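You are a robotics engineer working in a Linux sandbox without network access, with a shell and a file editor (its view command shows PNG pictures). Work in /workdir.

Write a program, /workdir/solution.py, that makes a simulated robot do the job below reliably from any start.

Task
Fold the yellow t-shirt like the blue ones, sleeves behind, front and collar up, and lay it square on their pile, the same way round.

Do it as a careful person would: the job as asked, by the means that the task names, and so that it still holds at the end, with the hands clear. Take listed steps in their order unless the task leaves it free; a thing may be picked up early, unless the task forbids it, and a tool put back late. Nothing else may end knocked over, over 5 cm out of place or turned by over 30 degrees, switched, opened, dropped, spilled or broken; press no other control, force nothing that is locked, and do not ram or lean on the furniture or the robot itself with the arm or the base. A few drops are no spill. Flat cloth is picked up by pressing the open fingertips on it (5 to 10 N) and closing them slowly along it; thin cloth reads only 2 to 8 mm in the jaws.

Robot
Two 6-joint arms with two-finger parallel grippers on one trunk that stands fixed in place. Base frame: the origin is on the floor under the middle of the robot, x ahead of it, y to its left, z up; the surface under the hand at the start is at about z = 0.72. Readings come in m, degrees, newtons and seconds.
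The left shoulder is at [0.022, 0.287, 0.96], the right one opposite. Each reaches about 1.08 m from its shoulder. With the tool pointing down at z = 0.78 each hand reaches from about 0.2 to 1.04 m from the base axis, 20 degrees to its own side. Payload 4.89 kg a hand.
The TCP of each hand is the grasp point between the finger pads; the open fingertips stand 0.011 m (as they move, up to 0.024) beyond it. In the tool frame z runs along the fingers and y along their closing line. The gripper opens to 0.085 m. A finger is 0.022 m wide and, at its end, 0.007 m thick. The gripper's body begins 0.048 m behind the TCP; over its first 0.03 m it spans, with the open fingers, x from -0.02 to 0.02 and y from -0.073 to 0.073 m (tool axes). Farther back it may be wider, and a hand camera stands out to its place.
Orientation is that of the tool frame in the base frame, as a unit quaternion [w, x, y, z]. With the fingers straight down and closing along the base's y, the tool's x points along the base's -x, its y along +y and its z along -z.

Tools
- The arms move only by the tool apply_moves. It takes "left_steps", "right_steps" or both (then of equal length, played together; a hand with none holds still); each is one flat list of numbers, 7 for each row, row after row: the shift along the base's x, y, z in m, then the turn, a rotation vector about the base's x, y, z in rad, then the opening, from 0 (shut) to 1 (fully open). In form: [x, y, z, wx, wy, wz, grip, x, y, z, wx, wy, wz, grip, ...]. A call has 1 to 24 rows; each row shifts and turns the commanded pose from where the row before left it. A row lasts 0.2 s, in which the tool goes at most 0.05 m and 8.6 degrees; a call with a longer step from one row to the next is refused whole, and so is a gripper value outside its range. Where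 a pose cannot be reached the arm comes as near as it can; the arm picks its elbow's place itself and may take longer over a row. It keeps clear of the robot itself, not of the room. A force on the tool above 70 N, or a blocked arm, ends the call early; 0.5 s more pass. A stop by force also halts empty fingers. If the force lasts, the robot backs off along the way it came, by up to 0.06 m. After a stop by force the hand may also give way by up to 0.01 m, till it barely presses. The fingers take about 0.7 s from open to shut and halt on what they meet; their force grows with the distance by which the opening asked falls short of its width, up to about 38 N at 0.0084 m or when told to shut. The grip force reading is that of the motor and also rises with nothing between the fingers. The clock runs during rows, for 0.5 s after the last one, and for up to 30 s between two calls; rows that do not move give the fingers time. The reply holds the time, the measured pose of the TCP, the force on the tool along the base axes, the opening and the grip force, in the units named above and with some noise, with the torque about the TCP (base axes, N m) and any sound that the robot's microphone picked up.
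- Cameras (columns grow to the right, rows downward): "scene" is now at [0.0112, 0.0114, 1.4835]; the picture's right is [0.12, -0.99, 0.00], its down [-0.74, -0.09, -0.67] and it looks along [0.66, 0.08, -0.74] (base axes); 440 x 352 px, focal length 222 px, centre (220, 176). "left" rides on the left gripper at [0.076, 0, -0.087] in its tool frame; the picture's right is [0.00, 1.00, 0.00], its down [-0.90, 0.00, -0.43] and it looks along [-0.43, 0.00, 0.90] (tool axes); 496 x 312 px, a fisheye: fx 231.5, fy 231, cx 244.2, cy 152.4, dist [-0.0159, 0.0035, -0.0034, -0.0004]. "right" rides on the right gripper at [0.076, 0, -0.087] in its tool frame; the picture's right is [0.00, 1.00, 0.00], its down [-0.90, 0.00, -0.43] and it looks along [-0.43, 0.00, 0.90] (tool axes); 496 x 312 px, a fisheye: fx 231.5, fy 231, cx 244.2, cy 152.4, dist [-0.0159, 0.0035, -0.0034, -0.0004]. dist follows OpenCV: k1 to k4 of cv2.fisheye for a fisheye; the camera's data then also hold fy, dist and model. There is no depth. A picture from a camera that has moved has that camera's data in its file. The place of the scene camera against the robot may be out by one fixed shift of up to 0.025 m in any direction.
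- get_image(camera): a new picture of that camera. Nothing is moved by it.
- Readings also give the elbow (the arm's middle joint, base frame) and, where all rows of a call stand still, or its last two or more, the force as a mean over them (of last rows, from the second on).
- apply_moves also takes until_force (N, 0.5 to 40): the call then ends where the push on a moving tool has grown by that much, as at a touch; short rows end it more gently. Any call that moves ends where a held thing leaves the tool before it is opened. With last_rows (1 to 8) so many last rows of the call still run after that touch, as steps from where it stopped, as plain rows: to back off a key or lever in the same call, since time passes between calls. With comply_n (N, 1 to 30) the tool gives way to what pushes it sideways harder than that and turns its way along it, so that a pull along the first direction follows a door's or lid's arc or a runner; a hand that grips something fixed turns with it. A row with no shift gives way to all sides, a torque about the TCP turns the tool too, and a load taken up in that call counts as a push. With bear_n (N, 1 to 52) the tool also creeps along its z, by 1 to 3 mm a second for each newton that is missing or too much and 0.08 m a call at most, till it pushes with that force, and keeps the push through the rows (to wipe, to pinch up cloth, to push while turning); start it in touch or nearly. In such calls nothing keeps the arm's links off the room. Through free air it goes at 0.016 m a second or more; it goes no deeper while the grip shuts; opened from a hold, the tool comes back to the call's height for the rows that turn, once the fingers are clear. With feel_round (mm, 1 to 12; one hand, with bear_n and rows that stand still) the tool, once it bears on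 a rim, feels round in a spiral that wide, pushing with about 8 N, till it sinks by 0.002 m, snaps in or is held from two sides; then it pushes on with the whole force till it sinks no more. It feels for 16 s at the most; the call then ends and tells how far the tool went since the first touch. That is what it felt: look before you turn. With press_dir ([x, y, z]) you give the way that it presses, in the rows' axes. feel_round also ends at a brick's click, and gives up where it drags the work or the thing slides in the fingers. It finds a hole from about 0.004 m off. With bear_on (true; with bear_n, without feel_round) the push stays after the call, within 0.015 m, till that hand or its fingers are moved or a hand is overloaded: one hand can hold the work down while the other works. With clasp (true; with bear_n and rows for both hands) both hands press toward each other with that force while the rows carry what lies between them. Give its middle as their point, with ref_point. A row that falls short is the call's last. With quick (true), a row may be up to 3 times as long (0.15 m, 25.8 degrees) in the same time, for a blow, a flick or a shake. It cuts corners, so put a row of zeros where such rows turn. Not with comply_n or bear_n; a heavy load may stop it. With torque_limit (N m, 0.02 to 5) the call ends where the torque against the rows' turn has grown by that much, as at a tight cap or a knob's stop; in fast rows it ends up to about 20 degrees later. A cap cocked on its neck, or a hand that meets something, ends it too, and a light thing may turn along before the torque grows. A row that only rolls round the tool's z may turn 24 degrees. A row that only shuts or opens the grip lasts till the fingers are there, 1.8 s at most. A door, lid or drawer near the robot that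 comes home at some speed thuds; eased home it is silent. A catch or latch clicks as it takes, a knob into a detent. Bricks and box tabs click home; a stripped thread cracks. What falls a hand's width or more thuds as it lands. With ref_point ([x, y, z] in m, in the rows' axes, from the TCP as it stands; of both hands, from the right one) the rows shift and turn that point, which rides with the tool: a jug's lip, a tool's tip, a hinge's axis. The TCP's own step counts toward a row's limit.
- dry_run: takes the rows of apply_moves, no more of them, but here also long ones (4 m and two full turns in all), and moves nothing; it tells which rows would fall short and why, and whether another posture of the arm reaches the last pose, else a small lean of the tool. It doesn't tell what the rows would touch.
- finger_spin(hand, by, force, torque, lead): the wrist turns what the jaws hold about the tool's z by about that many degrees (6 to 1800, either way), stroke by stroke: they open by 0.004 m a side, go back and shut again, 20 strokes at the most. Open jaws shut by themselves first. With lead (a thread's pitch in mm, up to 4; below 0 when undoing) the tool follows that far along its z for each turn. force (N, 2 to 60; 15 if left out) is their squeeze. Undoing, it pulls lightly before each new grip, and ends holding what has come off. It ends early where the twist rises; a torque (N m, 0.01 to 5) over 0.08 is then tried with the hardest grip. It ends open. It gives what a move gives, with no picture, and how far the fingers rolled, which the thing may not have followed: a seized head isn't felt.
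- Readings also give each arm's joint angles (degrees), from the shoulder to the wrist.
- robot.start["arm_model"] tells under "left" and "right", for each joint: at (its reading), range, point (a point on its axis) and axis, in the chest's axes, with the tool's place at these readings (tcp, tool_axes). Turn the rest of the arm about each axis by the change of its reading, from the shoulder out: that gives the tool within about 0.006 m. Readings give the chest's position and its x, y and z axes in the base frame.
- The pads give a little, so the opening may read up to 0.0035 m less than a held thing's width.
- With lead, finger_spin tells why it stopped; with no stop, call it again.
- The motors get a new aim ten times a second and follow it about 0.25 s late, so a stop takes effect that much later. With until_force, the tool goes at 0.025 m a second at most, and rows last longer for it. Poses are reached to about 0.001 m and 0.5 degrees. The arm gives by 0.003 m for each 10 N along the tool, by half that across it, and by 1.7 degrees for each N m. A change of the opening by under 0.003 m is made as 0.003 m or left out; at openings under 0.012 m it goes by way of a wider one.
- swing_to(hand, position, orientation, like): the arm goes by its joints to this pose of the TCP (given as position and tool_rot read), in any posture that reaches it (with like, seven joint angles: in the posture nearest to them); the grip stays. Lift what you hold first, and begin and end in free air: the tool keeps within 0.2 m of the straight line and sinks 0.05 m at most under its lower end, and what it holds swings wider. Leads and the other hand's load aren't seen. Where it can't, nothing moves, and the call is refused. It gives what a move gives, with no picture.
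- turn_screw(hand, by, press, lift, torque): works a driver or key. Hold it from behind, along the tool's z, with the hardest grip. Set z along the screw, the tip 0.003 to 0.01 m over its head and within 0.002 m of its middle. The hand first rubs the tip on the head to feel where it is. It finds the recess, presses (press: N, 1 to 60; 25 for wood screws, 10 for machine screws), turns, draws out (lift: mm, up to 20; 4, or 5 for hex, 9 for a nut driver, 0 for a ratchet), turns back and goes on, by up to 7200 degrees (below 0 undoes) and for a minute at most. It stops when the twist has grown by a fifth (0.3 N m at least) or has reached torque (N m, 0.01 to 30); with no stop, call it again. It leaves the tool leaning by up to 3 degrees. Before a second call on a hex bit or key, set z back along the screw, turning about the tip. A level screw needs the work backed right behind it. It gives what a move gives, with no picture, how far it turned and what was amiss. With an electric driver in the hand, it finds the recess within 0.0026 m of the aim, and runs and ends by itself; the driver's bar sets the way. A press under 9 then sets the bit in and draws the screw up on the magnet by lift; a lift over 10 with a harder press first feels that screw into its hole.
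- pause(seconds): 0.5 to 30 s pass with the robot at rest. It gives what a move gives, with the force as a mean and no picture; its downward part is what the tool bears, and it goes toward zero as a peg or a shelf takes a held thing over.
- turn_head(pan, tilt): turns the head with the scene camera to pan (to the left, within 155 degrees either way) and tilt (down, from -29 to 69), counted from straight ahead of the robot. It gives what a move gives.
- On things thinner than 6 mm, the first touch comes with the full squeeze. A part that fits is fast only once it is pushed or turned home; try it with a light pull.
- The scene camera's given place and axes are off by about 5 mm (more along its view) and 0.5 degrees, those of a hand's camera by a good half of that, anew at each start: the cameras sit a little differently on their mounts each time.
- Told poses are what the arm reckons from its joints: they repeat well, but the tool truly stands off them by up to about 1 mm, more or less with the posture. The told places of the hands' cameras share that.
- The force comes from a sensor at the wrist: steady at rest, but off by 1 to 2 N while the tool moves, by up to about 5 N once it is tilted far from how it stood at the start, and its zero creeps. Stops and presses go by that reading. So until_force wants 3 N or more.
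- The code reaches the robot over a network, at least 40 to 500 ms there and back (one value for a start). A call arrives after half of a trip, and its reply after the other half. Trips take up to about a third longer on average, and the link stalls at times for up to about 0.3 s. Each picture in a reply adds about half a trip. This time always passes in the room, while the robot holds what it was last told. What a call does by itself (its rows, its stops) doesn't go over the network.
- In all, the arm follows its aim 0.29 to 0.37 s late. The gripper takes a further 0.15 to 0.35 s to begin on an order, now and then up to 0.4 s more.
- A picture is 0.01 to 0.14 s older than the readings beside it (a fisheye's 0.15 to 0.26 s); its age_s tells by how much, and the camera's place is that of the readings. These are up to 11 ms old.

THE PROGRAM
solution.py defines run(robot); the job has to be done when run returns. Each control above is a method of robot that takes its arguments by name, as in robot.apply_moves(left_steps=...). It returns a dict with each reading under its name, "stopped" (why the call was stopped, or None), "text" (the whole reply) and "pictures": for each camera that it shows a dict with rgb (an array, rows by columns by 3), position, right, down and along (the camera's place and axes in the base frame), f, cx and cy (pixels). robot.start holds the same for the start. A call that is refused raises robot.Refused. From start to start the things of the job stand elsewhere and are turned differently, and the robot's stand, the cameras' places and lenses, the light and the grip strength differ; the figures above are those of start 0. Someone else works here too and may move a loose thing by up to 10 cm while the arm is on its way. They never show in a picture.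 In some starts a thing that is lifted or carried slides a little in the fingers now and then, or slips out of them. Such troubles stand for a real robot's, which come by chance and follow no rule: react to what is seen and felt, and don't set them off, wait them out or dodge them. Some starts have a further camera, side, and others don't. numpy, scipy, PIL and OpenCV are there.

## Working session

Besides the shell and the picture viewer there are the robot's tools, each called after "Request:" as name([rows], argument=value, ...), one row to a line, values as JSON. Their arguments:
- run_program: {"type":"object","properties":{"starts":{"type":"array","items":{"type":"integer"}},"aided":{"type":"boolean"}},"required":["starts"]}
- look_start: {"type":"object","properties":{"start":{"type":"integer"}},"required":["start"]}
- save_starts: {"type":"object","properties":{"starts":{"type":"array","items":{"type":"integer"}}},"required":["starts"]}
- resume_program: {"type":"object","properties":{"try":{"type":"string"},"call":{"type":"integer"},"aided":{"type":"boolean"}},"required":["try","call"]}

Start 0 reads:
t: 0.0
left_position: [0.5416, 0.1445, 1.0655]
left_tool_rot: [0.0, 0.0, 1.0, 0.0]
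left_force: [0.0, 0.0, 0.0]
left_torque: [0.0, 0.0, 0.0]
left_opening: 0.0851
left_grip_force: 0.0
left_joint angles: [15.8, 7.2, 0.0, 93.7, 100.8, 90.0, 15.8]
left_elbow: [0.1099, 0.399, 1.3822]
right_position: [0.616, -0.3107, 0.9858]
right_tool_rot: [-0.002, -0.002, 1.0, -0.001]
right_force: [0.0, 0.0, 0.0]
right_torque: [0.0, 0.0, 0.0]
right_opening: 0.0851
right_grip_force: 0.0
right_joint angles: [-2.5, 12.1, 0.0, 100.0, 111.9, 90.1, -2.7]
right_elbow: [0.149, -0.4169, 1.3758]
chest position: [0.0, 0.0001, 0.9602]
chest axes: [[1.0, -0.0004, 0.0], [0.0004, 1.0, 0.0], [0.0, 0.0, 1.0]]
head pan, tilt: [6.7, 48.0]
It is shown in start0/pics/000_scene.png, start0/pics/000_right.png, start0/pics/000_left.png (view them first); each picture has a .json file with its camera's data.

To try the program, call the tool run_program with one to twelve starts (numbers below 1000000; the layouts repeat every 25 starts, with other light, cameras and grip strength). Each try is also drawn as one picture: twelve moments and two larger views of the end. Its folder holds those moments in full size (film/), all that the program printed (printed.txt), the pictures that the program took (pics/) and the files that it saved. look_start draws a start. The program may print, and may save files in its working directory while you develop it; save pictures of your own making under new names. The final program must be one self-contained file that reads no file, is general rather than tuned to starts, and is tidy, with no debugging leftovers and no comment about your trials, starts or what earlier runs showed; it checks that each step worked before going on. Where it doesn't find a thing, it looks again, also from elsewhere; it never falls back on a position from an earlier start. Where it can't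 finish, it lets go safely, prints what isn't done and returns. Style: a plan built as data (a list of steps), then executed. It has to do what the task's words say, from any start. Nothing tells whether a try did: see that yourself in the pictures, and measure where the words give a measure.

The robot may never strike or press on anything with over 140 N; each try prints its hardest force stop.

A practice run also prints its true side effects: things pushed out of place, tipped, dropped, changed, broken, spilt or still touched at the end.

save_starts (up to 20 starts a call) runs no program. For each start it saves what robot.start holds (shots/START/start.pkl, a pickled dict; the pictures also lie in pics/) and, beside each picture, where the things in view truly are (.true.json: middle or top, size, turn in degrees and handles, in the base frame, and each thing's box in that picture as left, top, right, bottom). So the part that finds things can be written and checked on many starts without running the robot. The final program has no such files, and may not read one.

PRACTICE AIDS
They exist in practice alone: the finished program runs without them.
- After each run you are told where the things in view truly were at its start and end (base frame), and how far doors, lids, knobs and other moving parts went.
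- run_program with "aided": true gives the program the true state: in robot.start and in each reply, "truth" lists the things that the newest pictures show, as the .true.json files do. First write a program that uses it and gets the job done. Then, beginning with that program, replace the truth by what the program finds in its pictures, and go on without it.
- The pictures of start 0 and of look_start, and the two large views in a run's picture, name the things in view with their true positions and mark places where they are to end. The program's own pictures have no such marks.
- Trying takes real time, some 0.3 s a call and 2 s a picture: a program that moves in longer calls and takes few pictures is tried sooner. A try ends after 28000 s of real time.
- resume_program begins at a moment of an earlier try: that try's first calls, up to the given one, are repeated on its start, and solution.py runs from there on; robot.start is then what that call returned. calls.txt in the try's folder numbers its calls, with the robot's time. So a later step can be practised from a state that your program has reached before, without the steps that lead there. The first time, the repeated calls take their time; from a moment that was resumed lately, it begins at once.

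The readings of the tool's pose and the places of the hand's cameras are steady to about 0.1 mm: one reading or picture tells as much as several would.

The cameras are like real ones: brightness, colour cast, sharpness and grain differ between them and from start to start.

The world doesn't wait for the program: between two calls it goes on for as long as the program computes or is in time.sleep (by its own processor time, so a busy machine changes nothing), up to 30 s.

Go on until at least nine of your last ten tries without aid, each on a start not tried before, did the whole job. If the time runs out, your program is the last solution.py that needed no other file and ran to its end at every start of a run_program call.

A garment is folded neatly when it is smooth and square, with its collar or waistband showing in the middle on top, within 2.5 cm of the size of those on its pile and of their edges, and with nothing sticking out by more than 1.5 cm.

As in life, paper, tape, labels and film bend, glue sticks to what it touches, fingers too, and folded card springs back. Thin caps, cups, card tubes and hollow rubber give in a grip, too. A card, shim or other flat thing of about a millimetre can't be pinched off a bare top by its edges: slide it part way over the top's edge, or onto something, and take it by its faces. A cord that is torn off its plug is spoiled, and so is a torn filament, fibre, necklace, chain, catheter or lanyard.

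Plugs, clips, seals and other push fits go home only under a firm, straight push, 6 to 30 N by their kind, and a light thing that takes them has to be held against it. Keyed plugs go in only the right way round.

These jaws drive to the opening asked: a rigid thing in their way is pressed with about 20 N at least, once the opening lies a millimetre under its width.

```bash
cd /workdir; ls -laR . | head -50; cat start0/pics/*.json; nproc; free -g; python3 -c "import cv2, scipy, numpy; print(cv2.__version__, scipy.__version__, numpy.__version__)"
```

```text
.:
total 16
drwxr-xr-x  4 agent agent 4096 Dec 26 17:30 .
drwxr-xr-x 22 root  root  4096 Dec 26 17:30 ..
drwxr-xr-x  2 agent agent 4096 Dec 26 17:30 pics
drwxr-xr-x  3 agent agent 4096 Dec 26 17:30 start0

./pics:
total 8
drwxr-xr-x 2 agent agent 4096 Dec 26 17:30 .
drwxr-xr-x 4 agent agent 4096 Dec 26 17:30 ..

./start0:
total 12
drwxr-xr-x 3 agent agent 4096 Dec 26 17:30 .
drwxr-xr-x 4 agent agent 4096 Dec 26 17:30 ..
drwxr-xr-x 2 agent agent 4096 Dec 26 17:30 pics

./start0/pics:
total 636
drwxr-xr-x 2 agent agent   4096 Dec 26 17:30 .
drwxr-xr-x 3 agent agent   4096 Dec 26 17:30 ..
-rw-r--r-- 1 agent agent    272 Jan  1  1970 000_left.json
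-rw-r--r-- 1 agent agent 206779 Jan  1  1970 000_left.png
-rw-r--r-- 1 agent agent    273 Jan  1  1970 000_right.json
-rw-r--r-- 1 agent agent 205248 Jan  1  1970 000_right.png
-rw-r--r-- 1 agent agent    197 Jan  1  1970 000_scene.json
-rw-r--r-- 1 agent agent 210194 Jan  1  1970 000_scene.png
{"position": [0.465, 0.1442, 1.1525], "right": [-0.0011, 1.0, 0.0003], "down": [0.9036, 0.0009, 0.4283], "along": [0.4283, 0.0007, -0.9036], "f": 231.5, "cx": 244.2, "cy": 152.4, "fy": 231.0, "dist": [-0.0159, 0.0035, -0.0034, -0.0004], "model": "fisheye", "age_s": 0.202}{"position": [0.54, -0.3104, 1.0729], "right": [-0.0051, 1.0, -0.0022], "down": [0.9052, 0.0056, 0.4249], "along": [0.4249, 0.0001, -0.9052], "f": 231.5, "cx": 244.2, "cy": 152.4, "fy": 231.0, "dist": [-0.0159, 0.0035, -0.0034, -0.0004], "model": "fisheye", "age_s": 0.176}{"position": [0.0112, 0.0114, 1.4835], "right": [0.1167, -0.9932, 0.0], "down": [-0.7386, -0.0868, -0.6685], "along": [0.6639, 0.078, -0.7437], "f": 222.1, "cx": 220.0, "cy": 176.0, "age_s": 0.027}2
               total        used        free      shared  buff/cache   available
Mem:               3           0           3           0           0           3
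Swap:              0           0           0
4.12.0 1.16.1 2.3.5
```

View /workdir/start0/pics/000_scene.png

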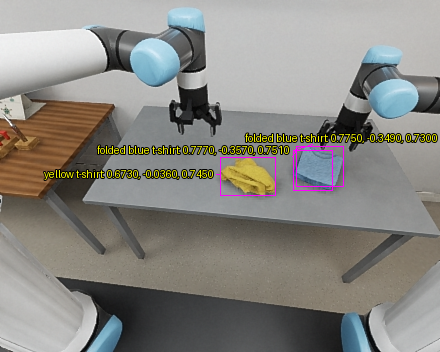

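View /workdir/start0/pics/000_right.png

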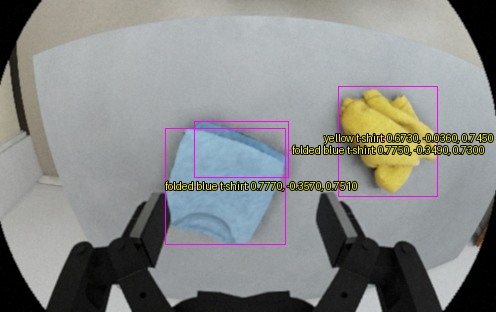

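View /workdir/start0/pics/000_left.png

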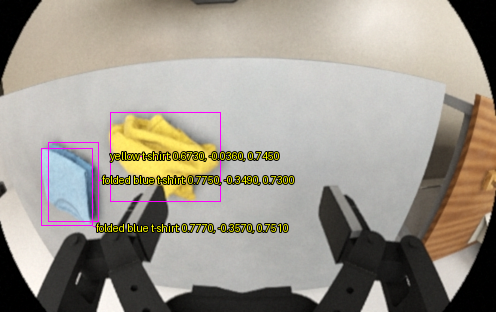

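Request:
save_starts(starts=[0,1,2,3,4,5,6,7,8,9,10,11,12,13,14,15,16,17,18,19])

```text
shots/0: start.pkl, pics/000_scene.true.json, pics/000_right.true.json, pics/000_left.true.json
shots/1: start.pkl, pics/000_scene.true.json, pics/000_right.true.json, pics/000_left.true.json
shots/2: start.pkl, pics/000_scene.true.json, pics/000_right.true.json, pics/000_left.true.json
shots/3: start.pkl, pics/000_scene.true.json, pics/000_right.true.json, pics/000_left.true.json
shots/4: start.pkl, pics/000_scene.true.json, pics/000_right.true.json, pics/000_left.true.json
shots/5: start.pkl, pics/000_scene.true.json, pics/000_right.true.json, pics/000_left.true.json
shots/6: start.pkl, pics/000_scene.true.json, pics/000_right.true.json, pics/000_left.true.json
shots/7: start.pkl, pics/000_scene.true.json, pics/000_right.true.json, pics/000_left.true.json, pics/000_side.true.json
shots/8: start.pkl, pics/000_scene.true.json, pics/000_right.true.json, pics/000_left.true.json
shots/9: start.pkl, pics/000_scene.true.json, pics/000_right.true.json, pics/000_left.true.json, pics/000_side.true.json
shots/10: start.pkl, pics/000_scene.true.json, pics/000_right.true.json, pics/000_left.true.json
shots/11: start.pkl, pics/000_scene.true.json, pics/000_right.true.json, pics/000_left.true.json
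shots/12: start.pkl, pics/000_scene.true.json, pics/000_right.true.json, pics/000_left.true.json
shots/13: start.pkl, pics/000_scene.true.json, pics/000_right.true.json, pics/000_left.true.json
shots/14: start.pkl, pics/000_scene.true.json, pics/000_right.true.json, pics/000_left.true.json
shots/15: start.pkl, pics/000_scene.true.json, pics/000_right.true.json, pics/000_left.true.json, pics/000_side.true.json
shots/16: start.pkl, pics/000_scene.true.json, pics/000_right.true.json, pics/000_left.true.json
shots/17: start.pkl, pics/000_scene.true.json, pics/000_right.true.json, pics/000_left.true.json, pics/000_side.true.json
shots/18: start.pkl, pics/000_scene.true.json, pics/000_right.true.json, pics/000_left.true.json
shots/19: start.pkl, pics/000_scene.true.json, pics/000_right.true.json, pics/000_left.true.json
```

Request:
look_start(start=1)

```text
t: 0.0
left_position: [0.6396, 0.2287, 1.0533]
left_tool_rot: [0.001, 0.001, 1.0, 0.0]
left_force: [0.0, 0.0, 0.0]
left_torque: [0.0, 0.0, 0.0]
left_opening: 0.0851
left_grip_force: 0.0
left_joint angles: [5.6, 15.0, 0.0, 86.1, 101.2, 90.0, 5.5]
left_elbow: [0.169, 0.4019, 1.3702]
right_position: [0.6434, -0.2567, 0.9951]
right_tool_rot: [0.0, 0.001, 1.0, 0.0]
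right_force: [0.0, 0.0, 0.0]
right_torque: [0.0, 0.0, 0.0]
right_opening: 0.0851
right_grip_force: 0.1
right_joint angles: [2.9, 16.6, 0.0, 92.8, 109.3, 90.0, 3.0]
right_elbow: [0.1809, -0.407, 1.367]
chest position: [0.0002, 0.0001, 0.96]
chest axes: [[1.0, -0.0004, 0.0], [0.0004, 1.0, 0.0], [0.0, 0.0, 1.0]]
head pan, tilt: [-1.8, 51.5]
pictures: runs/002_start1/pics/000_scene.png, runs/002_start1/pics/000_right.png, runs/002_start1/pics/000_left.png
```

Request:
save_starts(starts=[20,21,22,23,24])

```text
shots/20: start.pkl, pics/000_scene.true.json, pics/000_right.true.json, pics/000_left.true.json
shots/21: start.pkl, pics/000_scene.true.json, pics/000_right.true.json, pics/000_left.true.json
shots/22: start.pkl, pics/000_scene.true.json, pics/000_right.true.json, pics/000_left.true.json
shots/23: start.pkl, pics/000_scene.true.json, pics/000_right.true.json, pics/000_left.true.json, pics/000_side.true.json
shots/24: start.pkl, pics/000_scene.true.json, pics/000_right.true.json, pics/000_left.true.json
```

```bash
cd /workdir; ls shots/0 shots/0/pics; cat shots/0/pics/*.true.json; python3 -c "
import pickle,pprint
d=pickle.load(open('shots/0/start.pkl','rb'))
for k,v in d.items():
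    if k=='pictures':
        for c,p in v.items(): print(c,{a:(b.shape if hasattr(b,'shape') else b) for a,b in p.items()})
    else: print(k,v)
"; pip list 2>/dev/null; which gcc g++ cc clang
```

```text
shots/0:
pics
start.pkl

shots/0/pics:
000_left.json
000_left.png
000_left.true.json
000_right.json
000_right.png
000_right.true.json
000_scene.json
000_scene.png
000_scene.true.json
{"time_s": 0.0, "things": [{"name": "yellow t-shirt", "centre": [0.673, -0.036, 0.745], "corners": [[0.641, -0.151, 0.738], [0.798, 0.016, 0.724], [0.69, 0.092, 0.741], [0.583, -0.09, 0.731]], "top_z": 0.794, "own_corners": [[0.608, -0.018, 0.722], [0.665, -0.06, 0.747], [0.674, 0.047, 0.721], [0.631, -0.104, 0.721]], "lies_open": 0.21, "neck": [0.761, 0.014, 0.721], "box": [110, 112, 220, 201]}, {"name": "folded blue t-shirt", "centre": [0.777, -0.357, 0.751], "size": [0.189, 0.229, 0.021], "yaw": -111.0, "tilt": 0, "foot_top_z": [0.741, 0.762], "box": [41, 148, 92, 225]}, {"name": "folded blue t-shirt", "centre": [0.775, -0.349, 0.73], "size": [0.189, 0.229, 0.021], "yaw": -114.0, "tilt": 0, "foot_top_z": [0.718, 0.742], "box": [48, 142, 98, 221]}]}{"time_s": 0.0, "things": [{"name": "yellow t-shirt", "centre": [0.673, -0.036, 0.745], "corners": [[0.641, -0.151, 0.738], [0.798, 0.016, 0.724], [0.69, 0.092, 0.741], [0.583, -0.09, 0.731]], "top_z": 0.794, "own_corners": [[0.608, -0.018, 0.722], [0.665, -0.06, 0.747], [0.674, 0.047, 0.721], [0.631, -0.104, 0.721]], "lies_open": 0.21, "neck": [0.761, 0.014, 0.721], "box": [338, 86, 437, 196]}, {"name": "folded blue t-shirt", "centre": [0.777, -0.357, 0.751], "size": [0.189, 0.229, 0.021], "yaw": -111.0, "tilt": 0, "foot_top_z": [0.741, 0.762], "box": [165, 128, 285, 244]}, {"name": "folded blue t-shirt", "centre": [0.775, -0.349, 0.73], "size":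 [0.189, 0.229, 0.021], "yaw": -114.0, "tilt": 0, "foot_top_z": [0.718, 0.742], "box": [194, 121, 288, 177]}]}{"time_s": 0.0, "things": [{"name": "yellow t-shirt", "centre": [0.673, -0.036, 0.745], "corners": [[0.641, -0.151, 0.738], [0.798, 0.016, 0.724], [0.69, 0.092, 0.741], [0.583, -0.09, 0.731]], "top_z": 0.794, "own_corners": [[0.608, -0.018, 0.722], [0.665, -0.06, 0.747], [0.674, 0.047, 0.721], [0.631, -0.104, 0.721]], "lies_open": 0.21, "neck": [0.761, 0.014, 0.721], "box": [220, 157, 275, 195]}, {"name": "folded blue t-shirt", "centre": [0.777, -0.357, 0.751], "size": [0.189, 0.229, 0.021], "yaw": -111.0, "tilt": 0, "foot_top_z": [0.741, 0.762], "box": [296, 146, 343, 186]}, {"name": "folded blue t-shirt", "centre": [0.775, -0.349, 0.73], "size": [0.189, 0.229, 0.021], "yaw": -114.0, "tilt": 0, "foot_top_z": [0.718, 0.742], "box": [293, 150, 332, 190]}]}stopped None
text t: 0.0
left_position: [0.5416, 0.1445, 1.0655]
left_tool_rot: [0.0, 0.0, 1.0, 0.0]
left_force: [0.0, 0.0, 0.0]
left_torque: [0.0, 0.0, 0.0]
left_opening: 0.0851
left_grip_force: 0.0
left_joint angles: [15.8, 7.2, 0.0, 93.7, 100.8, 90.0, 15.8]
left_elbow: [0.1099, 0.399, 1.3822]
right_position: [0.616, -0.3107, 0.9858]
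right_tool_rot: [-0.002, -0.002, 1.0, -0.001]
right_force: [0.0, 0.0, 0.0]
right_torque: [0.0, 0.0, 0.0]
right_opening: 0.0851
right_grip_force: 0.0
right_joint angles: [-2.5, 12.1, 0.0, 100.0, 111.9, 90.1, -2.7]
right_elbow: [0.149, -0.4169, 1.3758]
chest position: [0.0, 0.0001, 0.9602]
chest axes: [[1.0, -0.0004, 0.0], [0.0004, 1.0, 0.0], [0.0, 0.0, 1.0]]
head pan, tilt: [6.7, 48.0]
t 0.0
left_position [0.5416, 0.1445, 1.0655]
left_tool_rot [0.0, 0.0, 1.0, 0.0]
left_force [0.0, 0.0, 0.0]
left_torque [0.0, 0.0, 0.0]
left_opening 0.0851
left_grip_force 0.0
left_joint angles [15.8, 7.2, 0.0, 93.7, 100.8, 90.0, 15.8]
left_elbow [0.1099, 0.399, 1.3822]
right_position [0.616, -0.3107, 0.9858]
right_tool_rot [-0.002, -0.002, 1.0, -0.001]
right_force [0.0, 0.0, 0.0]
right_torque [0.0, 0.0, 0.0]
right_opening 0.0851
right_grip_force 0.0
right_joint angles [-2.5, 12.1, 0.0, 100.0, 111.9, 90.1, -2.7]
right_elbow [0.149, -0.4169, 1.3758]
chest position [0.0, 0.0001, 0.9602]
chest axes [[1.0, -0.0004, 0.0], [0.0004, 1.0, 0.0], [0.0, 0.0, 1.0]]
head pan, tilt [6.7, 48.0]
scene {'position': (3,), 'right': (3,), 'down': (3,), 'along': (3,), 'f': 222.1, 'cx': 220.0, 'cy': 176.0, 'age_s': 0.027, 'rgb': (352, 440, 3)}
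right {'position': (3,), 'right': (3,), 'down': (3,), 'along': (3,), 'f': 231.5, 'cx': 244.2, 'cy': 152.4, 'fy': 231.0, 'dist': (4,), 'model': 'fisheye', 'age_s': 0.176, 'rgb': (312, 496, 3)}
left {'position': (3,), 'right': (3,), 'down': (3,), 'along': (3,), 'f': 231.5, 'cx': 244.2, 'cy': 152.4, 'fy': 231.0, 'dist': (4,), 'model': 'fisheye', 'age_s': 0.202, 'rgb': (312, 496, 3)}
arm_model {'left': {'at': [15.76, 7.22, 0.0, 93.67, 100.85, 89.99, 15.78], 'range': [[-170.0, 170.0], [-95.0, 112.0], [0.0, 0.0], [2.0, 164.0], [-66.0, 273.0], [-170.0, 170.0], [-175.0, 175.0]], 'point': [[0.06, 0.42, 0.0], [0.0225, 0.2872, 0.0], [0.0225, 0.2872, 0.0], [0.1095, 0.3987, 0.4216], [0.48, 0.2942, 0.3476], [0.4455, 0.172, 0.3476], [0.5417, 0.1448, 0.2475]], 'axis': [[0.0, 0.0, -1.0], [0.2716, 0.9624, 0.0], [0.0, 0.0, 0.0], [0.2716, 0.9624, 0.0], [-0.2716, -0.9624, 0.0], [0.9624, -0.2716, -0.0007], [0.0008, 0.0, 1.0]], 'slides': [False, False, False, False, False, False, False], 'tcp': [0.5416, 0.1448, 0.1054], 'tool_axes': [[-1.0, -0.0003, 0.0008], [-0.0003, 1.0, 0.0], [-0.0008, 0.0, -1.0]]}, 'right': {'at': [-2.47, 12.07, 0.0, 100.04, 111.86, 90.15, -2.69], 'range': [[-170.0, 170.0], [-95.0, 112.0], [0.0, 0.0], [2.0, 164.0], [-66.0, 273.0], [-170.0, 170.0], [-175.0, 175.0]], 'point': [[0.06, -0.42, 0.0], [0.0659, -0.2821, 0.0], [0.0659, -0.2821, 0.0], [0.1491, -0.4168, 0.4156], [0.5119, -0.4325, 0.2681], [0.5174, -0.3056, 0.2681], [0.6169, -0.3101, 0.1677]], 'axis': [[0.0, 0.0, 1.0], [0.043, 0.9991, 0.0], [0.0, 0.0, 0.0], [0.043, 0.9991, 0.0], [-0.043, -0.9991, 0.0], [-0.9991, 0.043, 0.0042], [-0.0043, -0.0024, -1.0]], 'slides': [False, False, False, False, False, False, False], 'tcp': [0.6163, -0.3105, 0.0256], 'tool_axes': [[-1.0, -0.004, 0.0043], [-0.004, 1.0, -0.0024], [-0.0043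, -0.0024, -1.0]]}}which: no gcc in (/usr/local/sbin:/usr/local/bin:/usr/sbin:/usr/bin:/sbin:/bin)
which: no g++ in (/usr/local/sbin:/usr/local/bin:/usr/sbin:/usr/bin:/sbin:/bin)
which: no cc in (/usr/local/sbin:/usr/local/bin:/usr/sbin:/usr/bin:/sbin:/bin)
which: no clang in (/usr/local/sbin:/usr/local/bin:/usr/sbin:/usr/bin:/sbin:/bin)
```

```bash
cd /workdir; python3 -m pip list 2>/dev/null; python3 -c "
import pkgutil
print([m.name for m in pkgutil.iter_modules() if 'site-packages' in str(m.module_finder.path) or 'dist-packages' in str(m.module_finder.path)])"; python3 --version
python3 - <<'E'
import json,glob,cv2,numpy as np
for s in range(25):
    T={}
    for f in glob.glob(f'shots/{s}/pics/*.true.json'):
        for t in json.load(open(f))['things']:
            T[(t['name'],tuple(t.get('centre',[])))]=t
    print('---',s)
    for t in T.values():
        t=dict(t); t.pop('box',None); t.pop('corners',None); t.pop('own_corners',None)
        print(t)
ims=[cv2.imread(f'shots/{s}/pics/000_scene.png') for s in range(25)]
print(set(i.shape for i in ims))
ims=[cv2.resize(i,(440,352)) for i in ims]
for k,i in enumerate(ims): cv2.putText(i,str(k),(5,20),0,0.7,(0,0,255),2)
cv2.imwrite('pics/m1.png',np.vstack([np.hstack(ims[r*4:r*4+4]) for r in range(3)]))
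cv2.imwrite('pics/m2.png',np.vstack([np.hstack(ims[12+r*4:12+r*4+4]) for r in range(3)]))
E
```

```text
['OpenGL', 'PIL', 'absl', 'etils', 'fsspec', 'glfw', 'importlib_resources', 'mujoco', 'numpy', 'scipy', 'typing_extensions', 'zipp']
Python 3.13.15
--- 0
{'name': 'yellow t-shirt', 'centre': [0.673, -0.036, 0.745], 'top_z': 0.794, 'lies_open': 0.21, 'neck': [0.761, 0.014, 0.721]}
{'name': 'folded blue t-shirt', 'centre': [0.777, -0.357, 0.751], 'size': [0.189, 0.229, 0.021], 'yaw': -111.0, 'tilt': 0, 'foot_top_z': [0.741, 0.762]}
{'name': 'folded blue t-shirt', 'centre': [0.775, -0.349, 0.73], 'size': [0.189, 0.229, 0.021], 'yaw': -114.0, 'tilt': 0, 'foot_top_z': [0.718, 0.742]}
--- 1
{'name': 'yellow t-shirt', 'centre': [0.612, 0.037, 0.745], 'top_z': 0.794, 'lies_open': 0.21, 'neck': [0.672, 0.119, 0.721]}
{'name': 'folded blue t-shirt', 'centre': [0.639, -0.362, 0.751], 'size': [0.189, 0.229, 0.021], 'yaw': -115.0, 'tilt': 0, 'foot_top_z': [0.741, 0.762]}
{'name': 'folded blue t-shirt', 'centre': [0.637, -0.353, 0.73], 'size': [0.189, 0.229, 0.021], 'yaw': -118.0, 'tilt': 0, 'foot_top_z': [0.718, 0.742]}
--- 2
{'name': 'yellow t-shirt', 'centre': [0.614, -0.133, 0.745], 'top_z': 0.793, 'lies_open': 0.2, 'neck': [0.664, -0.045, 0.721]}
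{'name': 'folded blue t-shirt', 'centre': [0.597, -0.465, 0.751], 'size': [0.189, 0.229, 0.021], 'yaw': -105.0, 'tilt': 0, 'foot_top_z': [0.741, 0.762]}
{'name': 'folded blue t-shirt', 'centre': [0.595, -0.463, 0.73], 'size': [0.189, 0.229, 0.021], 'yaw': -108.0, 'tilt': 0, 'foot_top_z': [0.718, 0.742]}
--- 3
{'name': 'yellow t-shirt', 'centre': [0.8, -0.09, 0.745], 'top_z': 0.793, 'lies_open': 0.21, 'neck': [0.853, -0.003, 0.721]}
{'name': 'folded blue t-shirt', 'centre': [0.873, -0.352, 0.751], 'size': [0.189, 0.229, 0.021], 'yaw': -59.0, 'tilt': 0, 'foot_top_z': [0.741, 0.762]}
{'name': 'folded blue t-shirt', 'centre': [0.868, -0.353, 0.73], 'size': [0.189, 0.229, 0.021], 'yaw': -62.0, 'tilt': 0, 'foot_top_z': [0.718, 0.742]}
--- 4
{'name': 'yellow t-shirt', 'centre': [0.742, -0.175, 0.745], 'top_z': 0.793, 'lies_open': 0.21, 'neck': [0.825, -0.117, 0.721]}
{'name': 'folded blue t-shirt', 'centre': [0.691, -0.478, 0.751], 'size': [0.189, 0.229, 0.021], 'yaw': -88.0, 'tilt': 0, 'foot_top_z': [0.741, 0.762]}
{'name': 'folded blue t-shirt', 'centre': [0.689, -0.475, 0.73], 'size': [0.189, 0.229, 0.021], 'yaw': -91.0, 'tilt': 0, 'foot_top_z': [0.718, 0.742]}
--- 5
{'name': 'yellow t-shirt', 'centre': [0.736, -0.136, 0.745], 'top_z': 0.793, 'lies_open': 0.21, 'neck': [0.813, -0.071, 0.721]}
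{'name': 'folded blue t-shirt', 'centre': [0.783, -0.517, 0.751], 'size': [0.189, 0.229, 0.021], 'yaw': -64.0, 'tilt': 0, 'foot_top_z': [0.741, 0.762]}
{'name': 'folded blue t-shirt', 'centre': [0.78, -0.518, 0.73], 'size': [0.189, 0.229, 0.021], 'yaw': -66.0, 'tilt': 0, 'foot_top_z': [0.718, 0.742]}
--- 6
{'name': 'yellow t-shirt', 'centre': [0.749, -0.184, 0.745], 'top_z': 0.793, 'lies_open': 0.21, 'neck': [0.792, -0.092, 0.721]}
{'name': 'folded blue t-shirt', 'centre': [0.752, -0.49, 0.751], 'size': [0.189, 0.229, 0.021], 'yaw': -108.0, 'tilt': 0, 'foot_top_z': [0.741, 0.762]}
{'name': 'folded blue t-shirt', 'centre': [0.75, -0.485, 0.73], 'size': [0.189, 0.229, 0.021], 'yaw': -110.0, 'tilt': 0, 'foot_top_z': [0.718, 0.742]}
--- 7
{'name': 'yellow t-shirt', 'centre': [0.507, 0.344, 0.745], 'top_z': 0.794, 'lies_open': 0.2, 'neck': [0.493, 0.444, 0.721]}
--- 8
{'name': 'yellow t-shirt', 'centre': [0.715, -0.007, 0.745], 'top_z': 0.793, 'lies_open': 0.2, 'neck': [0.795, 0.054, 0.721]}
{'name': 'folded blue t-shirt', 'centre': [0.79, -0.296, 0.751], 'size': [0.189, 0.229, 0.021], 'yaw': -64.0, 'tilt': 0, 'foot_top_z': [0.741, 0.762]}
{'name': 'folded blue t-shirt', 'centre': [0.786, -0.296, 0.73], 'size': [0.189, 0.229, 0.021], 'yaw': -67.0, 'tilt': 0, 'foot_top_z': [0.718, 0.742]}
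--- 9
{'name': 'yellow t-shirt', 'centre': [0.36, -0.562, 0.745], 'top_z': 0.793, 'lies_open': 0.21, 'neck': [0.461, -0.564, 0.721]}
--- 10
{'name': 'yellow t-shirt', 'centre': [0.612, 0.397, 0.745], 'top_z': 0.793, 'lies_open': 0.21, 'neck': [0.595, 0.497, 0.721]}
--- 11
{'name': 'yellow t-shirt', 'centre': [0.74, 0.071, 0.745], 'top_z': 0.793, 'lies_open': 0.2, 'neck': [0.822, 0.129, 0.721]}
{'name': 'folded blue t-shirt', 'centre': [0.875, -0.227, 0.751], 'size': [0.189, 0.229, 0.021], 'yaw': -66.0, 'tilt': 0, 'foot_top_z': [0.741, 0.762]}
--- 12
{'name': 'yellow t-shirt', 'centre': [0.491, 0.451, 0.745], 'top_z': 0.793, 'lies_open': 0.21, 'neck': [0.451, 0.545, 0.721]}
{'name': 'folded blue t-shirt', 'centre': [0.756, 0.297, 0.751], 'size': [0.189, 0.229, 0.021], 'yaw': -61.0, 'tilt': 0, 'foot_top_z': [0.741, 0.762]}
{'name': 'folded blue t-shirt', 'centre': [0.752, 0.299, 0.73], 'size': [0.189, 0.229, 0.021], 'yaw': -64.0, 'tilt': 0, 'foot_top_z': [0.718, 0.742]}
--- 13
{'name': 'yellow t-shirt', 'centre': [0.69, -0.151, 0.745], 'top_z': 0.793, 'lies_open': 0.21, 'neck': [0.776, -0.098, 0.721]}
{'name': 'folded blue t-shirt', 'centre': [0.716, -0.639, 0.751], 'size': [0.189, 0.229, 0.021], 'yaw': -60.0, 'tilt': 0, 'foot_top_z': [0.741, 0.762]}
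{'name': 'folded blue t-shirt', 'centre': [0.711, -0.641, 0.73], 'size': [0.189, 0.229, 0.021], 'yaw': -62.0, 'tilt': 0, 'foot_top_z': [0.718, 0.742]}
--- 14
{'name': 'yellow t-shirt', 'centre': [0.742, -0.153, 0.745], 'top_z': 0.793, 'lies_open': 0.21, 'neck': [0.821, -0.091, 0.721]}
{'name': 'folded blue t-shirt', 'centre': [0.735, -0.449, 0.751], 'size': [0.189, 0.229, 0.021], 'yaw': -68.0, 'tilt': 0, 'foot_top_z': [0.741, 0.762]}
{'name': 'folded blue t-shirt', 'centre': [0.733, -0.446, 0.73], 'size': [0.189, 0.229, 0.021], 'yaw': -70.0, 'tilt': 0, 'foot_top_z': [0.718, 0.742]}
--- 15
{'name': 'yellow t-shirt', 'centre': [0.645, -0.088, 0.745], 'top_z': 0.793, 'lies_open': 0.21, 'neck': [0.706, -0.006, 0.721]}
{'name': 'folded blue t-shirt', 'centre': [0.671, -0.567, 0.751], 'size': [0.189, 0.229, 0.021], 'yaw': -80.0, 'tilt': 0, 'foot_top_z': [0.741, 0.762]}
{'name': 'folded blue t-shirt', 'centre': [0.67, -0.557, 0.73], 'size': [0.189, 0.229, 0.021], 'yaw': -83.0, 'tilt': 0, 'foot_top_z': [0.718, 0.742]}
--- 16
{'name': 'yellow t-shirt', 'centre': [0.429, -0.513, 0.745], 'top_z': 0.793, 'lies_open': 0.21, 'neck': [0.521, -0.471, 0.721]}
--- 17
{'name': 'yellow t-shirt', 'centre': [0.771, -0.248, 0.745], 'top_z': 0.793, 'lies_open': 0.2, 'neck': [0.849, -0.184, 0.721]}
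{'name': 'folded blue t-shirt', 'centre': [0.831, -0.511, 0.751], 'size': [0.189, 0.229, 0.021], 'yaw': -75.0, 'tilt': 0, 'foot_top_z': [0.741, 0.762]}
{'name': 'folded blue t-shirt', 'centre': [0.83, -0.502, 0.73], 'size': [0.189, 0.229, 0.021], 'yaw': -78.0, 'tilt': 0, 'foot_top_z': [0.718, 0.742]}
--- 18
{'name': 'yellow t-shirt', 'centre': [0.735, -0.198, 0.745], 'top_z': 0.793, 'lies_open': 0.2, 'neck': [0.797, -0.118, 0.721]}
{'name': 'folded blue t-shirt', 'centre': [0.717, -0.538, 0.751], 'size': [0.189, 0.229, 0.021], 'yaw': -75.0, 'tilt': 0, 'foot_top_z': [0.741, 0.762]}
{'name': 'folded blue t-shirt', 'centre': [0.716, -0.529, 0.73], 'size': [0.189, 0.229, 0.021], 'yaw': -77.0, 'tilt': 0, 'foot_top_z': [0.718, 0.742]}
--- 19
{'name': 'yellow t-shirt', 'centre': [0.726, -0.189, 0.745], 'top_z': 0.793, 'lies_open': 0.2, 'neck': [0.789, -0.11, 0.721]}
{'name': 'folded blue t-shirt', 'centre': [0.704, -0.576, 0.751], 'size': [0.189, 0.229, 0.021], 'yaw': -114.0, 'tilt': 0, 'foot_top_z': [0.741, 0.762]}
{'name': 'folded blue t-shirt', 'centre': [0.702, -0.567, 0.73], 'size': [0.189, 0.229, 0.021], 'yaw': -116.0, 'tilt': 0, 'foot_top_z': [0.718, 0.742]}
--- 20
{'name': 'yellow t-shirt', 'centre': [0.786, -0.217, 0.745], 'top_z': 0.793, 'lies_open': 0.21, 'neck': [0.855, -0.143, 0.721]}
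{'name': 'folded blue t-shirt', 'centre': [0.793, -0.619, 0.751], 'size': [0.189, 0.229, 0.021], 'yaw': -103.0, 'tilt': 0, 'foot_top_z': [0.741, 0.762]}
{'name': 'folded blue t-shirt', 'centre': [0.791, -0.618, 0.73], 'size': [0.189, 0.229, 0.021], 'yaw': -106.0, 'tilt': 0, 'foot_top_z': [0.718, 0.742]}
--- 21
{'name': 'yellow t-shirt', 'centre': [0.849, -0.228, 0.745], 'top_z': 0.793, 'lies_open': 0.21, 'neck': [0.909, -0.146, 0.721]}
{'name': 'folded blue t-shirt', 'centre': [0.799, -0.661, 0.751], 'size': [0.189, 0.229, 0.021], 'yaw': -113.0, 'tilt': 0, 'foot_top_z': [0.741, 0.762]}
{'name': 'folded blue t-shirt', 'centre': [0.797, -0.652, 0.73], 'size': [0.189, 0.229, 0.021], 'yaw': -115.0, 'tilt': 0, 'foot_top_z': [0.718, 0.742]}
--- 22
{'name': 'yellow t-shirt', 'centre': [0.714, -0.09, 0.745], 'top_z': 0.793, 'lies_open': 0.21, 'neck': [0.802, -0.041, 0.721]}
{'name': 'folded blue t-shirt', 'centre': [0.842, -0.456, 0.751], 'size': [0.189, 0.229, 0.021], 'yaw': -78.0, 'tilt': 0, 'foot_top_z': [0.741, 0.762]}
{'name': 'folded blue t-shirt', 'centre': [0.841, -0.447, 0.73], 'size': [0.189, 0.229, 0.021], 'yaw': -80.0, 'tilt': 0, 'foot_top_z': [0.718, 0.742]}
--- 23
{'name': 'yellow t-shirt', 'centre': [0.768, -0.217, 0.745], 'top_z': 0.794, 'lies_open': 0.21, 'neck': [0.85, -0.157, 0.721]}
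{'name': 'folded blue t-shirt', 'centre': [0.742, -0.585, 0.751], 'size': [0.189, 0.229, 0.021], 'yaw': -65.0, 'tilt': 0, 'foot_top_z': [0.741, 0.762]}
{'name': 'folded blue t-shirt', 'centre': [0.739, -0.584, 0.73], 'size': [0.189, 0.229, 0.021], 'yaw': -68.0, 'tilt': 0, 'foot_top_z': [0.718, 0.742]}
--- 24
{'name': 'yellow t-shirt', 'centre': [0.795, -0.113, 0.745], 'top_z': 0.793, 'lies_open': 0.21, 'neck': [0.868, -0.043, 0.721]}
{'name': 'folded blue t-shirt', 'centre': [0.727, -0.465, 0.751], 'size': [0.189, 0.229, 0.021], 'yaw': -74.0, 'tilt': 0, 'foot_top_z': [0.741, 0.762]}
{'name': 'folded blue t-shirt', 'centre': [0.725, -0.458, 0.73], 'size': [0.189, 0.229, 0.021], 'yaw': -76.0, 'tilt': 0, 'foot_top_z': [0.718, 0.742]}
{(352, 440, 3)}
```

View /workdir/pics/m1.png

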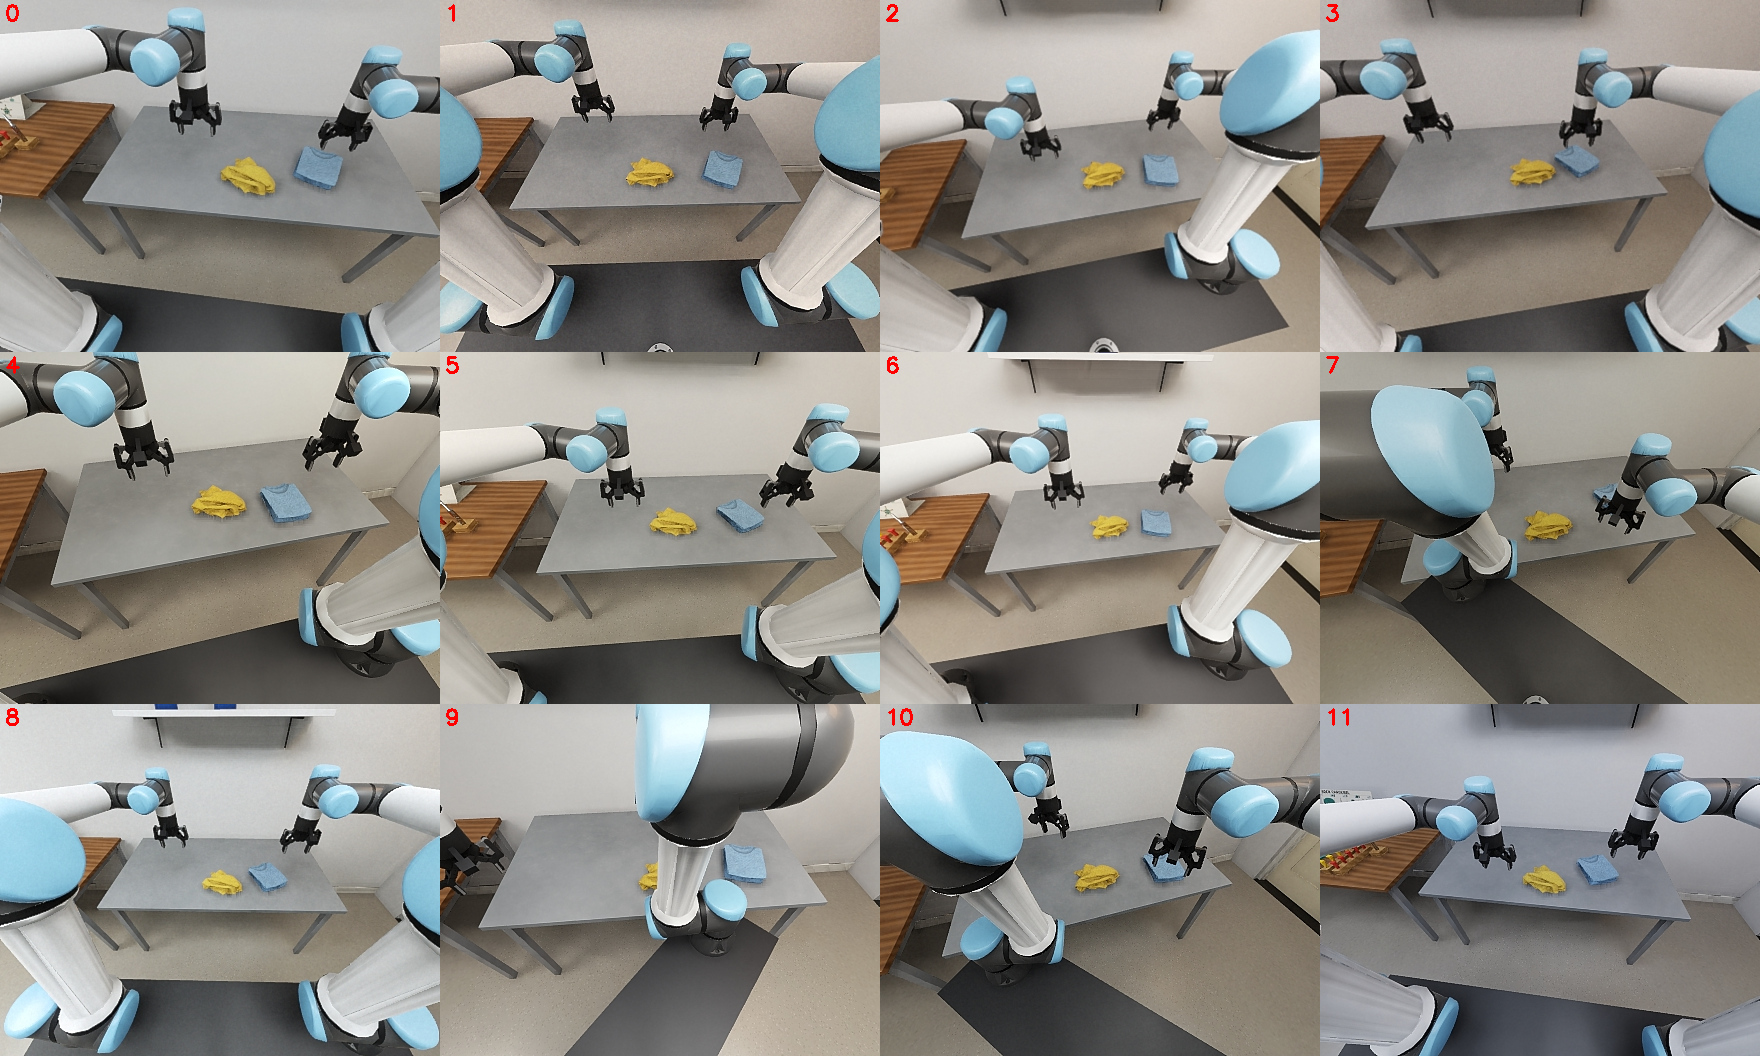

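View /workdir/pics/m2.png

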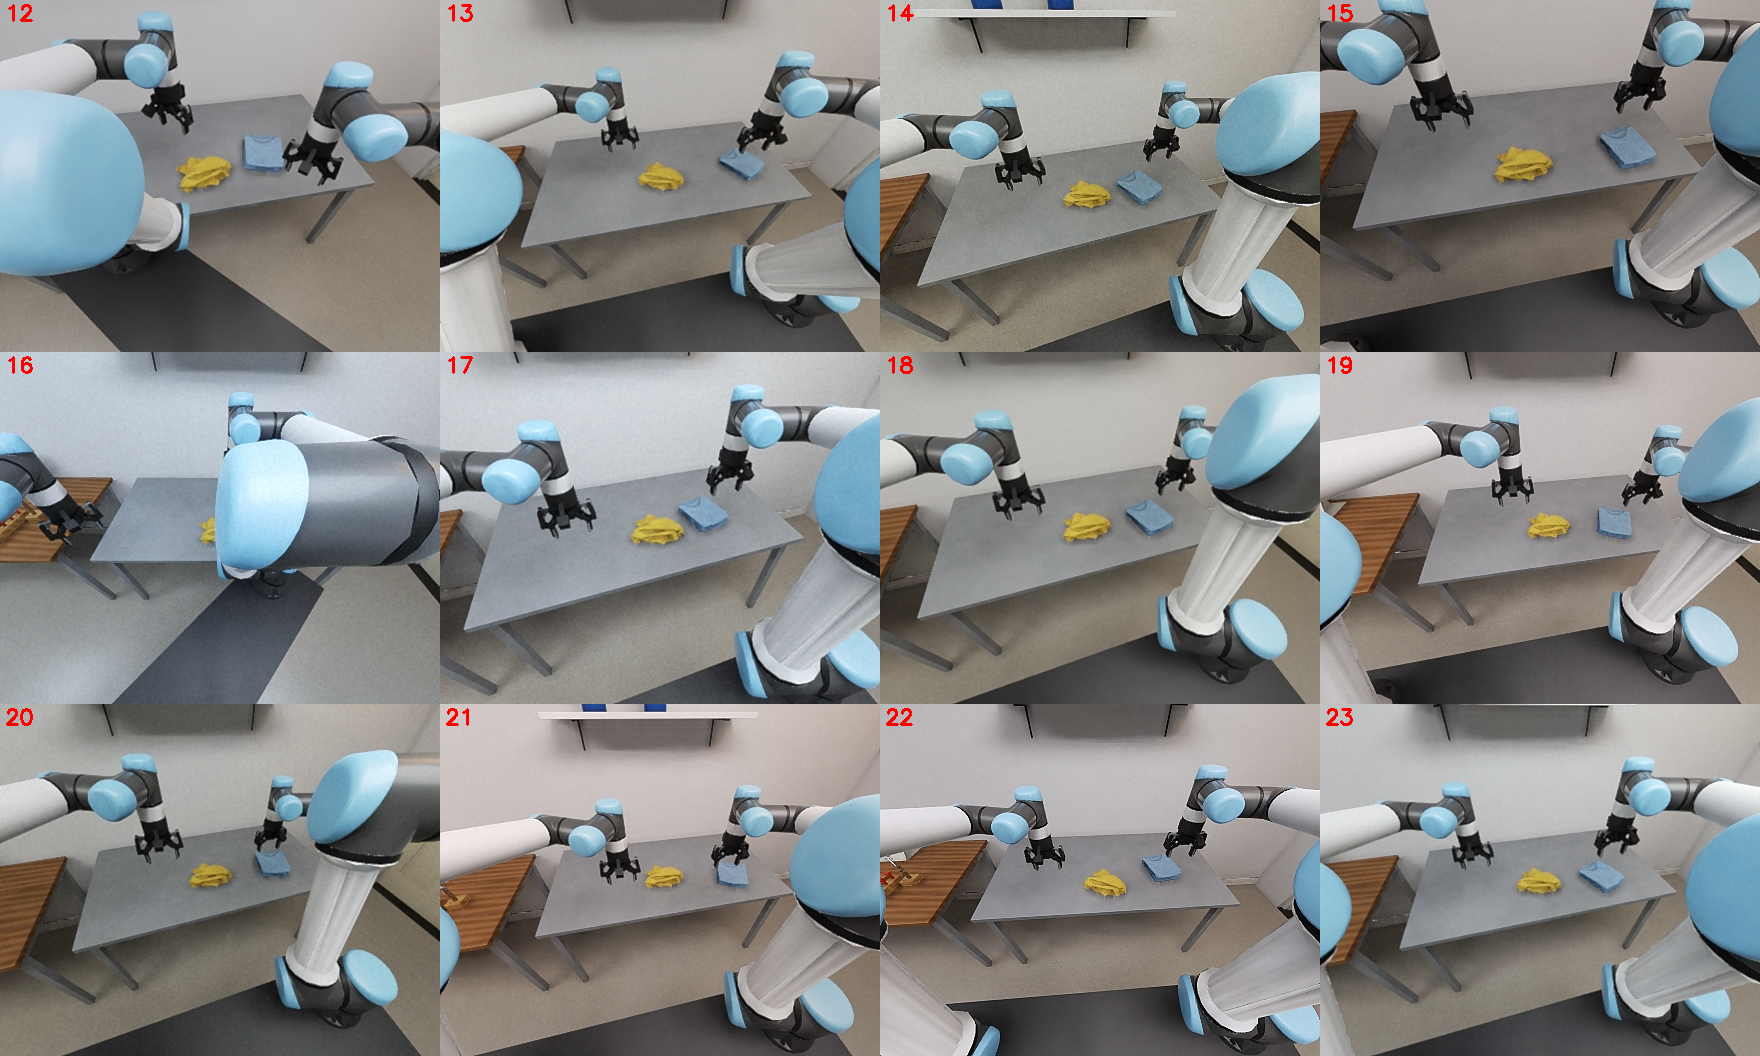

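```bash
cd /workdir; cat > lib0.py <<'E'
import numpy as np, cv2, pickle, json
def project(p, P):
    d=np.asarray(P,float)-np.asarray(p['position'])
    x=d@np.asarray(p['right']); y=d@np.asarray(p['down']); z=d@np.asarray(p['along'])
    if p.get('model')=='fisheye':
        r=np.hypot(x,y)+1e-12; th=np.arctan2(r,z); k=p['dist']; t2=th*th
        td=th*(1+t2*(k[0]+t2*(k[1]+t2*(k[2]+t2*k[3]))))
        return p['cx']+p['f']*td*x/r, p['cy']+p['fy']*td*y/r
    z=np.maximum(z,1e-6)
    return p['cx']+p['f']*x/z, p['cy']+p.get('fy',p['f'])*y/z
def ortho(p,c,half,res,z):
    n=int(2*half/res)
    g=(np.arange(n)-n/2+.5)*res
    X,Y=np.meshgrid(c[0]-g,c[1]-g,indexing='ij')
    u,v=project(p,np.stack([X,Y,np.full_like(X,z)],-1))
    return cv2.remap(p['rgb'],u.astype('f4'),v.astype('f4'),cv2.INTER_CUBIC)
E
python3 - <<'E'
from lib0 import *
rows=[]
for s in [0,1,4,8,15,13]:
    d=pickle.load(open(f'shots/{s}/start.pkl','rb'))
    t=json.load(open(f'shots/{s}/pics/000_scene.true.json'))['things']
    c=t[0]['centre']; b=t[1]['centre']
    rows.append(np.vstack([ortho(d['pictures']['right'],c,.18,.0012,.74),ortho(d['pictures']['left'],c,.18,.0012,.74),ortho(d['pictures']['right'],b,.18,.0012,.762)]))
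cv2.imwrite('pics/m3.png',np.hstack(rows)[...,::-1])
for s in range(25):
    d=pickle.load(open(f'shots/{s}/start.pkl','rb'))
    print(s,d['left_position'],d['right_position'],d['left_tool_rot'],d['head pan, tilt'],d['pictures']['scene']['f'],d['pictures']['scene']['position'],d['pictures']['left']['f'])
E
```

```text
0 [0.5416, 0.1445, 1.0655] [0.616, -0.3107, 0.9858] [0.0, 0.0, 1.0, 0.0] [6.7, 48.0] 222.1 [0.0112 0.0114 1.4835] 231.5
1 [0.6396, 0.2287, 1.0533] [0.6434, -0.2567, 0.9951] [0.001, 0.001, 1.0, 0.0] [-1.8, 51.5] 176.1 [ 0.0074 -0.0029  1.4779] 231.5
2 [0.5464, 0.1256, 0.9815] [0.6334, -0.4114, 0.9953] [0.0, 0.0, 1.0, 0.0] [-10.4, 50.3] 171.2 [ 0.0075 -0.0171  1.4798] 231.5
3 [0.6702, 0.2688, 1.0657] [0.5946, -0.2406, 1.0493] [0.0, 0.0, 1.0, 0.0] [-8.3, 43.9] 203.5 [ 0.0157 -0.0149  1.4909] 231.5
4 [0.5566, 0.0669, 1.0791] [0.5012, -0.4427, 1.0712] [0.0, 0.001, 1.0, -0.001] [-12.4, 50.8] 225.4 [ 0.0061 -0.0203  1.479 ] 231.5
5 [0.5547, 0.0766, 1.0313] [0.4998, -0.456, 1.0481] [0.0, 0.001, 1.0, 0.0] [-4.0, 46.5] 192.9 [ 0.0135 -0.0069  1.4862] 231.5
6 [0.5585, 0.0421, 1.0744] [0.6512, -0.4561, 1.0352] [0.0, 0.001, 1.0, 0.0] [-8.6, 45.5] 166.0 [ 0.0138 -0.0151  1.488 ] 231.5
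7 [0.4317, 0.5397, 1.0512] [0.4706, 0.0581, 0.9762] [0.0, 0.0, 1.0, 0.0] [33.7, 51.3] 187.6 [-0.008   0.052   1.4782] 231.5
8 [0.6478, 0.221, 1.0571] [0.5864, -0.3143, 1.077] [0.0, 0.001, 1.0, 0.0] [0.8, 45.6] 164.1 [1.4700e-02 1.3000e-03 1.4877e+00] 231.5
9 [0.5595, -0.0403, 1.0462] [0.4598, -0.5894, 1.0405] [0.0, 0.0, 1.0, 0.0] [-50.2, 49.2] 217.8 [-0.0243 -0.074   1.4816] 231.5
10 [0.4938, 0.5209, 1.0449] [0.4713, 0.0505, 1.0788] [0.0, 0.001, 1.0, 0.0] [28.4, 46.6] 187.3 [0.0017 0.0474 1.4861] 231.5
11 [0.5122, 0.2277, 1.0281] [0.568, -0.235, 1.0766] [-0.001, 0.0, 1.0, 0.0] [7.2, 45.7] 184.4 [0.0139 0.0127 1.4875] 231.5
12 [0.3969, 0.4832, 1.0317] [0.4691, 0.067, 0.9942] [0.0, 0.0, 1.0, 0.0] [33.8, 50.1] 221.4 [-0.007   0.053   1.4801] 231.5
13 [0.6498, 0.0247, 0.9976] [0.4775, -0.4514, 1.0569] [0.0, 0.0, 1.0, 0.0] [-11.0, 46.5] 180.8 [ 0.0119 -0.019   1.4862] 231.5
14 [0.5527, 0.0944, 1.0398] [0.605, -0.4455, 1.0156] [-0.001, 0.0, 1.0, 0.001] [-16.2, 39.8] 195.9 [ 0.0168 -0.0299  1.4983] 231.5
15 [0.5478, 0.1142, 1.0572] [0.5627, -0.4515, 1.0309] [0.0, 0.0, 1.0, -0.001] [-10.5, 51.7] 226.8 [ 0.0055 -0.017   1.4774] 231.5
16 [0.5606, -0.006, 1.0319] [0.3857, -0.5507, 1.0543] [0.0, 0.0, 1.0, 0.0] [-45.5, 49.5] 167.8 [-0.0188 -0.0684  1.4811] 231.5
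17 [0.5558, 0.0722, 1.0237] [0.5652, -0.4268, 1.0576] [0.0, 0.001, 1.0, 0.0] [-18.0, 43.0] 228.7 [ 0.0126 -0.0321  1.4925] 231.5
18 [0.559, 0.0407, 1.0328] [0.5817, -0.5229, 0.9952] [0.0, 0.0, 1.0, 0.0] [-17.7, 45.0] 205.6 [ 0.0107 -0.0308  1.4888] 231.5
19 [0.5601, -0.0159, 1.0562] [0.5619, -0.5335, 0.9882] [-0.001, -0.001, 1.0, 0.001] [-9.2, 45.6] 184.0 [ 0.0136 -0.0161  1.4878] 231.5
20 [0.5605, -0.0017, 1.0811] [0.6409, -0.4671, 0.976] [0.0, 0.0, 1.0, 0.0] [-16.7, 43.9] 187.1 [ 0.0124 -0.0295  1.4908] 231.5
21 [0.5602, 0.0057, 1.0112] [0.5575, -0.4296, 1.0242] [0.0, 0.0, 1.0, 0.0] [-11.8, 41.9] 183.5 [ 0.0166 -0.0214  1.4943] 231.5
22 [0.572, 0.1621, 1.0035] [0.5566, -0.3679, 1.0515] [0.0, 0.001, 1.0, 0.0] [-3.9, 45.2] 175.1 [ 0.0151 -0.0069  1.4885] 231.5
23 [0.6433, 0.0684, 1.0097] [0.5117, -0.4315, 1.0786] [0.0, 0.0, 1.0, 0.0] [-14.3, 43.0] 190.4 [ 0.0145 -0.0256  1.4926] 231.5
24 [0.5826, 0.1312, 1.0683] [0.5867, -0.4822, 1.041] [0.0, -0.001, 1.0, 0.0] [-17.4, 37.9] 169.9 [ 0.0179 -0.0326  1.5019] 231.5
```

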